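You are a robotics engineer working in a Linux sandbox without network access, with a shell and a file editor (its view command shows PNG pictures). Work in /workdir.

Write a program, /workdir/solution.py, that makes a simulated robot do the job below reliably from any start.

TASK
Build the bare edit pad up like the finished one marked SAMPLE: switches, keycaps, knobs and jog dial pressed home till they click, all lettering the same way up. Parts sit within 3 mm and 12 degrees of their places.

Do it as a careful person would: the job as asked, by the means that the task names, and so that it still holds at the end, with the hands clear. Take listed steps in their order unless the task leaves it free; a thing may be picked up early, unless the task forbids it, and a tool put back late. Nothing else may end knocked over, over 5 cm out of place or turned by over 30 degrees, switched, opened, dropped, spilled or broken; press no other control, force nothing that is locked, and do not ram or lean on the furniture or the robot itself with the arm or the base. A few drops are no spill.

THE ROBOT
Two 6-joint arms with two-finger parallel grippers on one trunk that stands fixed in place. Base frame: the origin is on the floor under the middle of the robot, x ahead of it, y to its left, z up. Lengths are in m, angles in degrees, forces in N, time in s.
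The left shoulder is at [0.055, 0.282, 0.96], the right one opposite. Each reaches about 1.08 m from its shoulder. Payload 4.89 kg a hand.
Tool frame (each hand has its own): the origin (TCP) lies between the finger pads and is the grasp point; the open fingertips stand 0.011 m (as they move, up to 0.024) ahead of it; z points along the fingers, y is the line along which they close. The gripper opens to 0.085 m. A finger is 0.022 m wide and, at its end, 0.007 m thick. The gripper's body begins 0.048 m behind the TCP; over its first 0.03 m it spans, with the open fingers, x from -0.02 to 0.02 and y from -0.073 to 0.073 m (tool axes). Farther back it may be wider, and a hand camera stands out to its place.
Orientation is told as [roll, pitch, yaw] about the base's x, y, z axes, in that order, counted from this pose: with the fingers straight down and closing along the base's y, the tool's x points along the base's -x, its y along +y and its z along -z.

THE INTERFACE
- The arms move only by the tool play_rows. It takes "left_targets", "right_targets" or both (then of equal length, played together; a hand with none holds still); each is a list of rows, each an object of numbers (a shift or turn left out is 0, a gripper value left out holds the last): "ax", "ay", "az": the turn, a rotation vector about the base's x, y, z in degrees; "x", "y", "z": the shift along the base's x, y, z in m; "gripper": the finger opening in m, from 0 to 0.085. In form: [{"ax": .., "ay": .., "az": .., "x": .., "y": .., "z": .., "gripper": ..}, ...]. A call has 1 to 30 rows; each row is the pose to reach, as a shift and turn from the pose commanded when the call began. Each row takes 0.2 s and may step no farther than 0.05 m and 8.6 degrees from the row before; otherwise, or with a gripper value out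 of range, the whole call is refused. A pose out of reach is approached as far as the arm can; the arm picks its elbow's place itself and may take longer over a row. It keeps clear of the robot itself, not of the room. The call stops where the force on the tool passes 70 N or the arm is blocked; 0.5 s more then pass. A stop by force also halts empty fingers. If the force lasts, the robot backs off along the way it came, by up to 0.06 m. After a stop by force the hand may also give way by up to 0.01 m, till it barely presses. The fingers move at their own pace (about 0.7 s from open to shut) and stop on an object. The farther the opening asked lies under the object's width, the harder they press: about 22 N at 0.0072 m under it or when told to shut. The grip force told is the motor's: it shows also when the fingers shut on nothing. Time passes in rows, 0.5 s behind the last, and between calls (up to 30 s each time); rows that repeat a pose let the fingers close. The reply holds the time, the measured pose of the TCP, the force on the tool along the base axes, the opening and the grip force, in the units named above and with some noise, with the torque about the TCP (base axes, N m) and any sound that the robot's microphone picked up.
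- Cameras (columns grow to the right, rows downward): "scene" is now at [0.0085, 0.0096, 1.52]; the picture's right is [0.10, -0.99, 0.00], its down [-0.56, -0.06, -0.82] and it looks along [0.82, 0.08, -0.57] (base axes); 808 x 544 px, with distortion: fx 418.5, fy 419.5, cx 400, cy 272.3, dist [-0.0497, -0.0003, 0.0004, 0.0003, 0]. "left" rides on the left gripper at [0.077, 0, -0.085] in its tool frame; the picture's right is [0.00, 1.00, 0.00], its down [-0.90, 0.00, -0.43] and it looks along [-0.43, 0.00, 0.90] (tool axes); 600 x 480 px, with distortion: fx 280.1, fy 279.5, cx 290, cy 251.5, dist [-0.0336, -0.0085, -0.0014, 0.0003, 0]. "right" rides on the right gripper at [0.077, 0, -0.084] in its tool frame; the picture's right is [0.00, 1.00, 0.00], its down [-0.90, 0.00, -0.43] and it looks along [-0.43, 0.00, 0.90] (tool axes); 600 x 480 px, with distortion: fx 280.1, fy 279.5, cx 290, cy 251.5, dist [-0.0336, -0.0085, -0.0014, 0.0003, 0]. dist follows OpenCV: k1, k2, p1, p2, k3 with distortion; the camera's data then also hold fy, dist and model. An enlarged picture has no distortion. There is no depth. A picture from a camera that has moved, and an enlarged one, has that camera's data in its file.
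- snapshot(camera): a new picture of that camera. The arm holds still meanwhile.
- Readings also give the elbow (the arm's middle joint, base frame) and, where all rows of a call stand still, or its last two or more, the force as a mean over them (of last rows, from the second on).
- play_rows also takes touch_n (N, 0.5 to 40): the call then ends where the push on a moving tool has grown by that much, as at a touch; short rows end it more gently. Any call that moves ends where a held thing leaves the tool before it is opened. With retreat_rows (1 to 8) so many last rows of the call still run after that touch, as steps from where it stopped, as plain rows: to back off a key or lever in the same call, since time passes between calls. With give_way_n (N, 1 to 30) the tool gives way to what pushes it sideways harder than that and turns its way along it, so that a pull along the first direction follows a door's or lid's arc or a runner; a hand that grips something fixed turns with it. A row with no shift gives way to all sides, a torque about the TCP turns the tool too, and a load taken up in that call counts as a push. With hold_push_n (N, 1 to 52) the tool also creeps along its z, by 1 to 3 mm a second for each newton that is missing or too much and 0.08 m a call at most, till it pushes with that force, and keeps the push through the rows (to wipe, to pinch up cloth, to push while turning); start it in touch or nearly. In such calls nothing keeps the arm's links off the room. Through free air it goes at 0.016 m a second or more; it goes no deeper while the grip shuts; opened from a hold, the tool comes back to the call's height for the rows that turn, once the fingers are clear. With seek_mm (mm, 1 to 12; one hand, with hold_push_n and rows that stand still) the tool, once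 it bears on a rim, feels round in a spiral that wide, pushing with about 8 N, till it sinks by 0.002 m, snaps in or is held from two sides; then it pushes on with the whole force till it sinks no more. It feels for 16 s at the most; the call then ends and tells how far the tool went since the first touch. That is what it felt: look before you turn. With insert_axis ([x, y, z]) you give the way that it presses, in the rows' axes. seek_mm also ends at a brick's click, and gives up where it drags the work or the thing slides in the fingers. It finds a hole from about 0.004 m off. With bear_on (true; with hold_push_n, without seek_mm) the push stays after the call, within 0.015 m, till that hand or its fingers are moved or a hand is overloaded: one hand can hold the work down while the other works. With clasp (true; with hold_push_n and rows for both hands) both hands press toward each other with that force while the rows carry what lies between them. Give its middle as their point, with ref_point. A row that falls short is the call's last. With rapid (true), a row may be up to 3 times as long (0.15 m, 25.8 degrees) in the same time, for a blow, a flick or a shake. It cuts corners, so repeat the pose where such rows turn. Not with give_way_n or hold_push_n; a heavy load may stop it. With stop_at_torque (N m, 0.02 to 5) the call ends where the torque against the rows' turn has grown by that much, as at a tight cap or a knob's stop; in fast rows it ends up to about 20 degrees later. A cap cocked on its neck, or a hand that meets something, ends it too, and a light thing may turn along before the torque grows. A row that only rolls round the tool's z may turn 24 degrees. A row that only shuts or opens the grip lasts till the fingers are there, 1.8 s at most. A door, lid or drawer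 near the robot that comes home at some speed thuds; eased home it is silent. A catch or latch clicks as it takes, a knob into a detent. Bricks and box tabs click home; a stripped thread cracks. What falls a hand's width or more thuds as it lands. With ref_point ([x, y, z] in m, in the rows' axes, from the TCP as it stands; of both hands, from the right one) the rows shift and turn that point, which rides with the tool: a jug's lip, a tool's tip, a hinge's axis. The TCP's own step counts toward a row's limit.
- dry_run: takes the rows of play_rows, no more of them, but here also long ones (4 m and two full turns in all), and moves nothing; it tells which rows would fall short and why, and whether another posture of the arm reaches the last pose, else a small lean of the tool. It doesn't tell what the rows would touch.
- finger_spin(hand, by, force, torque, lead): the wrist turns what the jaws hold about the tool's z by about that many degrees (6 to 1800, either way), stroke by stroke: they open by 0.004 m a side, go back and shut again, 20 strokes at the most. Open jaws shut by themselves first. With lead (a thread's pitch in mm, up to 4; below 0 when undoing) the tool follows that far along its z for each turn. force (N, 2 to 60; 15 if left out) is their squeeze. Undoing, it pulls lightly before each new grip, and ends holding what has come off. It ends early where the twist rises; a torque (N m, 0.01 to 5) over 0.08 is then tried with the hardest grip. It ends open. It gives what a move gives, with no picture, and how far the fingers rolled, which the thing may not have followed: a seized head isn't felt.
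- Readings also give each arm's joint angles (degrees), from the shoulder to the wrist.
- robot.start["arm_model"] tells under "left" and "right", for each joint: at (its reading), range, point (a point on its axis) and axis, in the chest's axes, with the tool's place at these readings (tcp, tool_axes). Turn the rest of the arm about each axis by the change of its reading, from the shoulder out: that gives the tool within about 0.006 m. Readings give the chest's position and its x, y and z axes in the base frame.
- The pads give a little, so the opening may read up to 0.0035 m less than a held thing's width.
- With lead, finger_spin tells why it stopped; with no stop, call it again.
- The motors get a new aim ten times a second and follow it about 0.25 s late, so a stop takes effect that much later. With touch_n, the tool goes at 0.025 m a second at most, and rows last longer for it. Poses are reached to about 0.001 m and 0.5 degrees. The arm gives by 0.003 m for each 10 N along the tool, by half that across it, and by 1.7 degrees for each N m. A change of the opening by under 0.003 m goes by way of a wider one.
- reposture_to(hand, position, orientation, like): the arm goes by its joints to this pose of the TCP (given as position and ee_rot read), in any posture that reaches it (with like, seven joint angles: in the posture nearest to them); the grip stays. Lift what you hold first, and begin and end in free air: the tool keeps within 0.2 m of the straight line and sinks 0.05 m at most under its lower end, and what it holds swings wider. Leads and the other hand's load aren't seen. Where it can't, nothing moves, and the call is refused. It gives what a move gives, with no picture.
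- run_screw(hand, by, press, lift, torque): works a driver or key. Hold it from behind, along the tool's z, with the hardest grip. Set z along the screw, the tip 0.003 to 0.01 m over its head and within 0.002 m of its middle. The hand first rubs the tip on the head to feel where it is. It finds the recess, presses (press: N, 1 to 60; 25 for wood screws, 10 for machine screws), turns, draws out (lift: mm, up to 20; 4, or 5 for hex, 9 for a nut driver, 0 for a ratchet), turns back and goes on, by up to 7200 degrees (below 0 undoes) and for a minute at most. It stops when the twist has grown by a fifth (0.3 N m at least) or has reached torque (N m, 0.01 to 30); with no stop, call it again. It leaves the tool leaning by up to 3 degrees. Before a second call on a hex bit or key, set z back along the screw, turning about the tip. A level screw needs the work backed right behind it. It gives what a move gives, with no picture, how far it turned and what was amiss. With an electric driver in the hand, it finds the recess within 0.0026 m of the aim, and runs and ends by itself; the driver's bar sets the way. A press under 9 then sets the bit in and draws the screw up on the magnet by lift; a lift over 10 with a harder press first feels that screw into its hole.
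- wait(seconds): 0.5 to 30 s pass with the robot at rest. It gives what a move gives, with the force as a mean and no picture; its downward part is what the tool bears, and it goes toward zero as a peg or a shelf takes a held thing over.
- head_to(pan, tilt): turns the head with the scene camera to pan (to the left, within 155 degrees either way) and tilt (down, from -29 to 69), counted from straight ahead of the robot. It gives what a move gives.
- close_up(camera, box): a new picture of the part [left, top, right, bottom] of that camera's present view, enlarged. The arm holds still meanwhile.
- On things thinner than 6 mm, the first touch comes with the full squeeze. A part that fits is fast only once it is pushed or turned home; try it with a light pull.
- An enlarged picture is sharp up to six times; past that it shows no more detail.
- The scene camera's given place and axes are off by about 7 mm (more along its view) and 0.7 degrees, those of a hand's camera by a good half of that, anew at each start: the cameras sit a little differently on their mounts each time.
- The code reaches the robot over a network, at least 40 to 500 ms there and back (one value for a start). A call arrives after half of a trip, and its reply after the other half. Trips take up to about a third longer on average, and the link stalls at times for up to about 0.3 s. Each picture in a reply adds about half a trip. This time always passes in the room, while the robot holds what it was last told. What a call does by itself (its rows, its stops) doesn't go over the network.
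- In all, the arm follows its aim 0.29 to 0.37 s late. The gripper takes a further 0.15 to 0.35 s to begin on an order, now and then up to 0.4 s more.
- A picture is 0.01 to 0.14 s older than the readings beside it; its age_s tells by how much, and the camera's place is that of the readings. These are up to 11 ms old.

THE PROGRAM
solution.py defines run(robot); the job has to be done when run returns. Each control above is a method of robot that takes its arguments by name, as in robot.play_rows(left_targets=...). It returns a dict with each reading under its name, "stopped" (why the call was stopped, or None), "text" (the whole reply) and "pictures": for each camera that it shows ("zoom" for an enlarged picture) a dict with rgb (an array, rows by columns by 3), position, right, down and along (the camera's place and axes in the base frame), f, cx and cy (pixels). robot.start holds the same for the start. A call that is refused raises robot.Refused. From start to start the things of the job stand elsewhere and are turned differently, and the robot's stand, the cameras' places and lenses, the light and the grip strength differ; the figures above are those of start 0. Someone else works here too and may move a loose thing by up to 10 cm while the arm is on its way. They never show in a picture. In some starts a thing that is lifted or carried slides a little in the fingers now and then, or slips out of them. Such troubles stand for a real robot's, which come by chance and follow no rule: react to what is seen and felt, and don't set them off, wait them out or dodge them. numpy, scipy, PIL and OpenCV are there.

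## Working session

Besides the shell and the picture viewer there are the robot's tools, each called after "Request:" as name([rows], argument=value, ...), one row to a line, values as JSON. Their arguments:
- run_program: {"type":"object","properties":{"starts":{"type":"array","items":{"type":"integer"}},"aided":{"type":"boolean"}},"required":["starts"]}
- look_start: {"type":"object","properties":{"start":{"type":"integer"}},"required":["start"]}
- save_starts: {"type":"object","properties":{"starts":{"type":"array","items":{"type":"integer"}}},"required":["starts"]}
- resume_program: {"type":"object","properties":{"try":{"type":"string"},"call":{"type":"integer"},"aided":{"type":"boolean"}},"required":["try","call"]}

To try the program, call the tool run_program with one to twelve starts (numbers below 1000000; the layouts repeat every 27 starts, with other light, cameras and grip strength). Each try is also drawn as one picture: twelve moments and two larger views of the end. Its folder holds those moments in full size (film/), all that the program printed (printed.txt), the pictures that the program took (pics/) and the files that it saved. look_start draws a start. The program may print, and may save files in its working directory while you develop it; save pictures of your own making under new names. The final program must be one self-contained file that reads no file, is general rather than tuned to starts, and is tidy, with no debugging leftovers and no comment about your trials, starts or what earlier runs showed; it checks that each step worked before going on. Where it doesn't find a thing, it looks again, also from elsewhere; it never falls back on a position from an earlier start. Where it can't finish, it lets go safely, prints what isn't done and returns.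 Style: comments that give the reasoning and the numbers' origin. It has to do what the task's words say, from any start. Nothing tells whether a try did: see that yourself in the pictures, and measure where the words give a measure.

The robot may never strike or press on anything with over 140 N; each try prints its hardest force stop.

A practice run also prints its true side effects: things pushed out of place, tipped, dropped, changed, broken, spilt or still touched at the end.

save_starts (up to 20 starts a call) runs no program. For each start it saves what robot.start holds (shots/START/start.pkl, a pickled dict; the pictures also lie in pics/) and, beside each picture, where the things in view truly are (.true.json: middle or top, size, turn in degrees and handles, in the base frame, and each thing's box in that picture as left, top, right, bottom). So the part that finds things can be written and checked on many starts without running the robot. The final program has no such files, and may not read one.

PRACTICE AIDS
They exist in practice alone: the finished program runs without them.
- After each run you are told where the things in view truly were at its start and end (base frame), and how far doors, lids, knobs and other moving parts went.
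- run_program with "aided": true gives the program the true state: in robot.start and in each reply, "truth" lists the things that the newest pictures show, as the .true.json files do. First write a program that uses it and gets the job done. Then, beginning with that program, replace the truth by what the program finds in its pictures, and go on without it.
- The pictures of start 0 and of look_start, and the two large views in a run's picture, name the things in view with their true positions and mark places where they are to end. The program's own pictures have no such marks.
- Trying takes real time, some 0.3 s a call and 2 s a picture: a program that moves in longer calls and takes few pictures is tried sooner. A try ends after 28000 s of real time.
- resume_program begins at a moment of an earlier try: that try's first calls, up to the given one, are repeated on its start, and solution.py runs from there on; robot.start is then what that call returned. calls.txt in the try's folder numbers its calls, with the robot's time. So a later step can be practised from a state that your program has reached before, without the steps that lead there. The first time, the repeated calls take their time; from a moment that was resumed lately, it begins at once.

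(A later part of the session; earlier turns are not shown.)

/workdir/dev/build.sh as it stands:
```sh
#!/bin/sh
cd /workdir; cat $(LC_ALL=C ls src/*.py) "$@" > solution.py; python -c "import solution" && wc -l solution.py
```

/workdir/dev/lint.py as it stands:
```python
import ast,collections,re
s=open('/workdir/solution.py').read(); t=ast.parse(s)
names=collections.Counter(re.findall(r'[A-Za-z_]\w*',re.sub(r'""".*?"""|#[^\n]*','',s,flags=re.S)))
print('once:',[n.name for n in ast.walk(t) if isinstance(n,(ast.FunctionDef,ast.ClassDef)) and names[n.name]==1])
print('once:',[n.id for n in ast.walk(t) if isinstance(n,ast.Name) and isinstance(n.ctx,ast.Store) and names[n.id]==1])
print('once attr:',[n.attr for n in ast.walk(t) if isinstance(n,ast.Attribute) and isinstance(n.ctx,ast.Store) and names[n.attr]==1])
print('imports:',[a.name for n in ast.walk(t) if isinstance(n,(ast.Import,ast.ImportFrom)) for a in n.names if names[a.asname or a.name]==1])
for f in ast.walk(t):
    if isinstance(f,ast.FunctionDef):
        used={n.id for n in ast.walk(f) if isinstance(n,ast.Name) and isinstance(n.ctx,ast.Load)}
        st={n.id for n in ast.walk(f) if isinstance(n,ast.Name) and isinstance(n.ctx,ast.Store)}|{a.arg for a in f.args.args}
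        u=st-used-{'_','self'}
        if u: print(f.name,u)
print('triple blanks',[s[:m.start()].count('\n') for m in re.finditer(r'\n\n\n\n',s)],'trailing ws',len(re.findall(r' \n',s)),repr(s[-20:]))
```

View /workdir/pics/a.png

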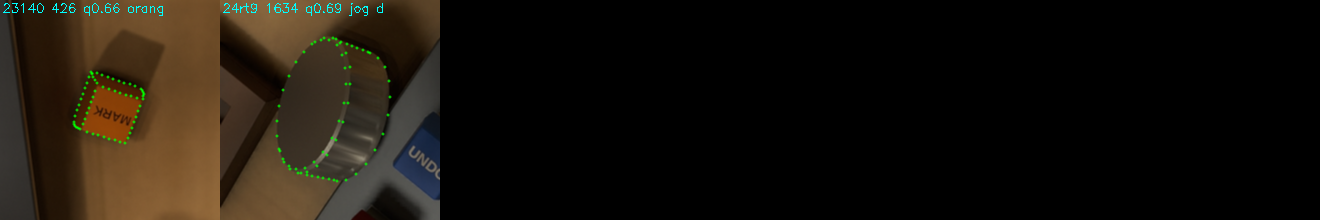

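```bash
cd /workdir && dev/build.sh && python dev/lint.py; awk 'length>100' src/*.py; cp -r src dev/src_025; wc -l solution.py; grep -n "open(\|pickle\|debug\|truth" solution.py | head -20
```

```text
2264 solution.py
once: ['run', '__add__']
once: []
once attr: []
imports: []
triple blanks [] trailing ws 0 ' pad is built up.")\n'
2264 solution.py
```

```bash
cd /workdir && sed -n 1,420p solution.py
```

```text
"""Builds the bare edit pad up like the finished one marked SAMPLE.

1. The head camera finds the bare pad by its sockets, and reads from the sample which
   keycap belongs where and what its lettering looks like.
2. Each hand's camera is calibrated on the sockets, and the desk is mapped: where it is
   bare, and how high anything on it can stand.
3. Switches, keycaps, knobs and dial follow in that order. Each part is sought by its
   colours, and its known shape is fitted to close-ups from two sides. It is gripped so
   that the fingers will clear its neighbours on the pad; one that lies awkwardly is first
   dragged clear, or set down and gripped anew. Over its seat, part and pad are checked in
   one picture. Then it is felt in, pressed till it clicks, and checked by eye or by touch.
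4. After a slip, or when something has been moved, it looks again and tries anew. At the
   end it looks over all seats once more and parks the arms.

Lengths are in m, angles in degrees, and poses are 4 x 4 matrices in the base frame.
"""

import itertools
from contextlib import suppress
from dataclasses import dataclass, replace
from functools import cached_property, lru_cache

import cv2
import numpy as np
from scipy import ndimage
from scipy.optimize import least_squares
from scipy.spatial import ConvexHull
from scipy.spatial.transform import Rotation

# ----------------------------------------------------------------------------
# Geometry
# ----------------------------------------------------------------------------

MM = 0.001
X, Y, UP = np.eye(3)
DOWNWARD = np.diag([-1.0, 1.0, -1.0])  # the tool's axes at roll, pitch, yaw 0


def turn(rotation_vector):
    """The axes, as a matrix, after a turn."""
    return Rotation.from_rotvec(rotation_vector, degrees=True).as_matrix()


def turn_of(axes):
    """The rotation vector that leads to these axes."""
    return Rotation.from_matrix(axes).as_rotvec(degrees=True)


def norm(vectors):
    return np.linalg.norm(vectors, axis=-1)


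def unit(vectors):
    return vectors / np.maximum(norm(vectors), 1e-12)[..., None]


def wrap(angle):
    return (angle + 180) % 360 - 180


def angle_between(a, b):
    return np.degrees(np.arccos(np.clip(unit(a) @ unit(b), -1, 1)))


def heading(vector):
    return np.degrees(np.arctan2(vector[1], vector[0]))


def pose_of(place=(0, 0, 0), axes=np.eye(3)):
    pose = np.eye(4)
    pose[:3, :3], pose[:3, 3] = axes, place
    return pose


def poses_of(places, axes):
    poses = np.tile(np.eye(4), (len(axes), 1, 1))
    poses[:, :3, :3], poses[:, :3, 3] = axes, places
    return poses


def shifted(pose, by):
    return pose_of(pose[:3, 3] + by, pose[:3, :3])


def inverse(pose):
    return np.linalg.inv(pose)


def tilt_of(pose):
    return angle_between(pose[:3, 2], UP)


def spun(pose, angle):
    """The pose, turned about its own z."""
    return pose @ pose_of(axes=turn(UP * angle))


def apply(pose, points):
    return np.asarray(points) @ pose[:3, :3].T + pose[:3, 3]


def apply_each(poses, points):
    return points @ np.swapaxes(poses[..., :3, :3], -1, -2) + poses[..., None, :3, 3]


def crossing(eyes, points):
    """The point nearest to the lines from each eye through its point."""
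    across = [np.eye(3) - np.outer(ray, ray) for ray in unit(np.subtract(points, eyes))]
    return np.linalg.lstsq(sum(across), sum(map(np.dot, across, points)), rcond=None)[0]


def ramp(values, zero, one):
    """A soft threshold: 0 up to `zero`, 1 from `one` on."""
    return np.clip((values - zero) / (one - zero), 0, 1)


def best_of(scored):
    return max(scored, key=lambda entry: entry[0])


def lattice(*axes):
    """All combinations of the values, one in each row."""
    return np.array(list(itertools.product(*axes)), float)


def grid(reach, step, first=X, second=Y):
    """Offsets on a square grid in the plane of two directions, out to a radius."""
    ticks = np.arange(-round(reach / step), round(reach / step) + 1) * step
    offsets = (ticks[:, None, None] * first + ticks[:, None] * second).reshape(-1, 3)
    return offsets[norm(offsets) <= reach + step / 2]


# ----------------------------------------------------------------------------
# Shapes
# ----------------------------------------------------------------------------

@dataclass
class Shape:
    """Convex bodies, given by points on their edges and faces."""
    edges: np.ndarray    # rows: point, direction, and the normal if it is on a round wall
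    faces: np.ndarray    # rows: point, normal scaled by the area, colour number
    hulls: list          # each body's corners
    planes: list         # each body's bounding planes

    def __add__(self, other):
        return Shape(np.vstack([self.edges, other.edges]), np.vstack([self.faces, other.faces]),
                     self.hulls + other.hulls, self.planes + other.planes)

    def at(self, place):
        return Shape(self.edges + np.pad(place, (0, 6)), self.faces + np.pad(place, (0, 4)),
                     [hull + place for hull in self.hulls],
                     [p - np.outer(p[:, :3] @ place, [0, 0, 0, 1]) for p in self.planes])

    @cached_property
    def corners(self):
        return np.vstack(self.hulls)

    @cached_property
    def middle(self):
        return (self.corners.min(0) + self.corners.max(0)) / 2

    def in_sight(self, points, eye):
        """Whether the ray from each point to the eye misses all bodies. They are
        shrunk a little, so that a body's own near surface hides nothing."""
        clear = np.ones(len(points), bool)
        for planes in self.planes:
            outside = points @ planes[:, :3].T + planes[:, 3] + 0.1 * MM
            rate = (eye - points) @ planes[:, :3].T + 1e-12
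            meets = -outside / rate
            enters = np.where(rate < 0, meets, 0).max(1).clip(0)
            clear &= enters >= np.where(rate > 0, meets, 1).min(1)
        return clear

    def edges_seen(self, eye):
        points, directions, normals = np.hsplit(self.edges, 3)
        # A round wall makes an edge only where the view grazes it.
        seen = np.abs((normals * unit((eye - points) * [1, 1, 0])).sum(1)) < np.sin(np.pi / ROUND)
        seen[seen] = self.in_sight(points[seen], eye)
        return points[seen], directions[seen]

    def resting(self, axes):
        """The pose with these axes that has the middle over the origin and the
        lowest corner level with it."""
        place = -axes @ self.middle
        place[2] = -(self.corners @ axes[2]).min()
        return pose_of(place, axes)


# The plastics' hues, measured as log(red / green) and log(green / blue), less those of
# the desk's wood: that takes out the camera's colour cast and most of the shading.
HUES = {"red": (0.9, -0.3), "orange": (0.35, 0.75), "yellow": (-0.08, 0.85),
        "green": (-1.0, 0.2), "blue": (-0.7, -1.02), "purple": (0.23, -1.1)}
NEUTRAL = (-0.2, -0.42)
COLOURS = [*HUES, "white", "black", "grey"]
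ROUND = 24  # sides of a round body


def body(colour, rings, sides=4, soft=(), longer=0.0, pitch=2.0, blunt=1.0):
    """An upright square or round body from rings of (half width, height), in mm.
    One ring alone is a printed patch. `soft` rings make no visible edge; nor do
    the last `blunt` mm before a corner. `longer` adds to the half width in x."""
    angles = (np.arange(sides) + 0.5) * 2 * np.pi / sides
    outward = np.column_stack([np.cos(angles), np.sin(angles), np.zeros(sides)])
    if sides == 4:
        outward = np.sign(outward)
    loops = np.array([outward * [half + longer, half, 0] + UP * z for half, z in rings])
    edges = []

    def add_edge(a, b, spare, normal=(0, 0, 0)):
        length = norm(b - a) - 2 * spare
        count = max(1, round(length / pitch))
        for along in spare + (np.arange(count) + 0.5) / count * length:
            edges.append(np.r_[(a + unit(b - a) * along) * MM, unit(b - a), normal])

    for loop in np.delete(loops, soft, axis=0):
        for a, b, out in zip(loop, np.roll(loop, 1, axis=0), outward):
            if sides < ROUND:
                add_edge(a, b, blunt)
            else:
                edges.append(np.r_[a * MM, np.cross(UP, out), 0, 0, 0])
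    for lower, upper in zip(loops, loops[1:]):
        for a, b, out in zip(lower, upper, outward):
            if b[2] - a[2] > pitch and blunt <= pitch / 2:
                add_edge(a, b, 0, out * (sides == ROUND))

    panels = []  # four-cornered; the ends are covered by a band round their middle
    bands = [loops[0] * [0.5, 0.5, 1], *loops, loops[-1] * [0.5, 0.5, 1]]
    for lower, upper in zip(bands, bands[1:]):
        a, b = (lower + upper) / 2, np.roll(lower + upper, 1, axis=0) / 2
        panels += [np.column_stack([(a + share * (b - a)) * MM, np.cross(upper - lower, b - a),
                                    np.full(sides, COLOURS.index(colour))])
                   for share in (0.2, 0.5, 0.8)]
    hulls = [loops.reshape(-1, 3) * MM] if len(rings) > 1 else []
    return Shape(np.reshape(edges, (-1, 9)), np.vstack(panels), hulls,
                 [np.unique(ConvexHull(hull).equations.round(7), axis=0) for hull in hulls])


# ----------------------------------------------------------------------------
# The kit. Its sizes were measured in calibrated close-ups. A part's origin is
# the middle of its foot. The pad's is the middle of its top, with x along the
# lettering and y up it.
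# ----------------------------------------------------------------------------

@dataclass(eq=False)
class Kind:
    name: str
    shape: Shape
    looks: list          # the share of each colour in its picture, for each way it may lie
    width: float         # between the fingers
    flank: tuple         # half length, foot and top (mm) of the side that a finger holds
    grip_step: int       # it can be gripped every so many degrees round its axis
    symmetry: int        # it is the same after this turn
    tipped: tuple        # the tilts at which it can lie, from its outline
    settling: float      # let go at this tilt, about half its tipping angle, it ends upright
    easy_lean: float     # a lean of the hand that still holds it well for pressing
    home: float          # its foot's height over the pad's top when it is home
    stroke: float        # from there up to where it is clear of its socket or shaft
    lettering: np.ndarray = None  # a keycap's top, as the sample shows it
    bore: Shape = None            # the mouth of the hole in a round part's foot


SWITCH = Kind("switch",
              body("black", [(5.8, 0), (6.8, 1.2), (6.8, 5.35)], soft=[0])      # base
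              + body("white", [(7.8, 5.35), (7.8, 9.9), (6.0, 11.6)])           # housing
              + body("red", [(3.5, 11.6)])                                      # slider
              + body("red", [(1.6, 11.6), (1.6, 14.8)], soft=[0, 1], blunt=2),  # stem
              looks=[{"white": 0.55, "red": 0.15}, {"white": 0.25, "black": 0.5}],
              width=15.6 * MM, flank=(7.8, 5.35, 9.9), grip_step=90, symmetry=90,
              tipped=(90, 77, 141), settling=22, easy_lean=8, home=-5.2 * MM, stroke=5.2 * MM)


def round_part(name, colour, radius, height, bore, settling):
    """Sizes in mm; the top has a small chamfer."""
    wall, mouth = height - 0.9, body("black", [(bore, 0)], ROUND)
    shape = body(colour, [(radius, 0), (radius, wall), (radius - 0.95, height)], ROUND) + mouth
    return Kind(name, shape, looks=[{colour: 0.9}], width=2 * radius * MM, flank=(4.5, 0, wall),
                grip_step=15, symmetry=15, tipped=(90, 180), settling=settling, easy_lean=15,
                home=1.6 * MM, stroke=10 * MM, bore=mouth)


KNOB = round_part("knob", "black", 9.45, 16.5, bore=3.05, settling=24)
DIAL = round_part("jog dial", "grey", 21.95, 15.3, bore=4.05, settling=35)


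def keycap(colour, lettering=None):
    shape = body(colour, [(8.8, 0), (8.8, 5.4), (7.57, 11.3)], soft=[1])
    return Kind(colour + " keycap", shape, looks=[{colour: 0.8}], width=17.8 * MM,
                flank=(8.8, 0, 5.4), grip_step=90, symmetry=360, tipped=(92, 105, 180),
                settling=32, easy_lean=10, home=6.6 * MM, stroke=3 * MM, lettering=lettering)


def shaft(radius, nut):
    return (body("grey", [(nut, 0), (nut, 1.7)], 6, soft=[0], blunt=0.5)
            + body("grey", [(radius, 0), (radius, 11.6)], ROUND, soft=[0, 1], blunt=2))


PAD_HEIGHT = 24.4 * MM
CASE = body("black", [(49.6, -24.4), (49.6, -0.3)], soft=[0], longer=44.9, pitch=4, blunt=8)
SOCKET = body("black", [(7.5, 0)], pitch=3)
SOCKETS = np.array([[-74 + 23 * i, y, 0] for y in (20, -20) for i in range(4)]) * MM
SHAFTS = np.array([[36, 29, 0], [74, 29, 0], [55, -17, 0]]) * MM
# The sample's stand and sign, in the sample's frame. The stand has the desk's
# colour, so that pictures alone would take it for free desk.
STAND = body("grey", [(72, -45), (72, 4)], longer=31).at(Y * 12 * MM)


@dataclass(eq=False)
class Seat:
    kind: Kind
    place: np.ndarray     # on the pad's top
    bare: Shape = None    # what shows there while the part is missing
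    under: object = None  # the seat that has to be filled first
    done: bool = False

    @property
    def foot(self):
        return self.place + UP * self.kind.home

    @property
    def middle(self):
        return self.foot + self.kind.shape.middle


def seats_for(keycaps, done=False):
    """The pad's seats in the order of the task: switches, keycaps, knobs, dial."""
    switches = [Seat(SWITCH, place, SOCKET, done=done) for place in SOCKETS]
    return (switches
            + [Seat(kind, s.place, under=s, done=done) for kind, s in zip(keycaps, switches)]
            + [Seat(KNOB, place, shaft(3, 6.45), done=done) for place in SHAFTS[:2]]
            + [Seat(DIAL, SHAFTS[2], shaft(4, 7.4), done=done)])


def pad_shape(seats):
    """The pad as far as it is built up."""
    return sum([s.kind.shape.at(s.foot) if s.done else s.bare.at(s.place)
                for s in seats if s.done or s.bare], CASE)


# ----------------------------------------------------------------------------
# Pictures
# ----------------------------------------------------------------------------

class View:
    """A picture with its camera. `mount_error` leads from the camera's given pose
    to its true one, `wood` is the desk's shade as this camera sees it, and
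    `screens` are the corners of bodies that block the view."""

    def __init__(self, picture, mount_error=np.eye(4), wood=None, screens=()):
        self.wood = wood
        self.rgb = np.ascontiguousarray(picture["rgb"], np.uint8)
        axes = np.column_stack([picture[k] for k in ("right", "down", "along")])
        self.given = pose_of(picture["position"], Rotation.from_matrix(axes).as_matrix())
        self.pose = self.given @ mount_error
        self.focal = np.array([picture["f"], picture.get("fy", picture["f"])], float)
        self.centre = np.array([picture["cx"], picture["cy"]], float)
        self.dist = np.array(picture.get("dist", np.zeros(5)), float)
        self.size = np.array(self.rgb.shape[1::-1])
        self.logs = log_picture(self.rgb, 1.0)
        self.unhidden = np.ones(self.rgb.shape[:2], np.uint8)
        for corners in screens:
            self.hide(corners)

    def outline(self, corners):
        return cv2.convexHull(np.int32(self.project(corners).clip(-9999, 9999).round()))

    def hide(self, corners):
        """Leaves out what lies behind a body, with a rim of 3 pixels for blur."""
        if len(corners):
            cv2.fillConvexPoly(self.unhidden, self.outline(corners), 0)
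            cv2.polylines(self.unhidden, [self.outline(corners)], True, 0, 7)

    @property
    def eye(self):
        return self.pose[:3, 3]

    def scale_at(self, point):
        """Pixels per m at a point."""
        return self.focal[0] / max((point - self.eye) @ self.pose[:3, 2], 0.05)

    def project(self, points):
        local = (points - self.eye) @ self.pose[:3, :3]
        flat = local[..., :2] / np.maximum(local[..., 2:], 1e-4)
        if self.dist.any():
            # The polynomial folds back outside the picture, hence the limit.
            k1, k2, p1, p2, k3 = self.dist
            flat = np.clip(flat, -4, 4)
            r2 = np.minimum((flat ** 2).sum(-1, keepdims=True), 2.5)
            tangential = np.array([p2, p1])
            flat = flat * (1 + r2 * (k1 + r2 * (k2 + r2 * k3))
                           + 2 * (flat @ tangential)[..., None]) + r2 * tangential
        return self.centre + self.focal * flat

    def on_level(self, pixels, height):
        """Where the rays through pixels meet the level plane at a height."""
        flat = (np.reshape(pixels, (-1, 2)) - self.centre) / self.focal
        if self.dist.any():
            flat = cv2.undistortPoints(flat[:, None], np.eye(3), self.dist)[:, 0]
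        rays = np.column_stack([flat, np.ones(len(flat))]) @ self.pose[:3, :3].T
        return self.eye + rays * (height - self.eye[2]) / np.minimum(rays[:, 2:], -1e-3)

    def shows(self, pixels):
        inside = np.clip(pixels, 3, self.size - 4)
        columns, rows = inside.astype(int).T
        return np.all(inside == pixels, axis=-1) & (self.unhidden[rows, columns] > 0)

    def sample(self, image, points):
        """An image of this view's size, read at a two-dimensional array of points."""
        pixels = self.project(points).astype(np.float32)
        return cv2.remap(image, pixels, None, cv2.INTER_LINEAR)

    @cached_property
    def shades(self):
        """Each pixel's two log colour ratios and its log brightness."""
        logs = np.log(cv2.GaussianBlur(self.rgb.astype(np.float32), (0, 0), 0.8) + 8)
        return np.dstack([logs[..., :2] - logs[..., 1:], logs.mean(-1)])

    @cached_property
    def bare_desk(self):
        """Which pixels show the desk. Dark ones don't count: they may be the floor,
        or a glossy wall that mirrors the wood."""
```

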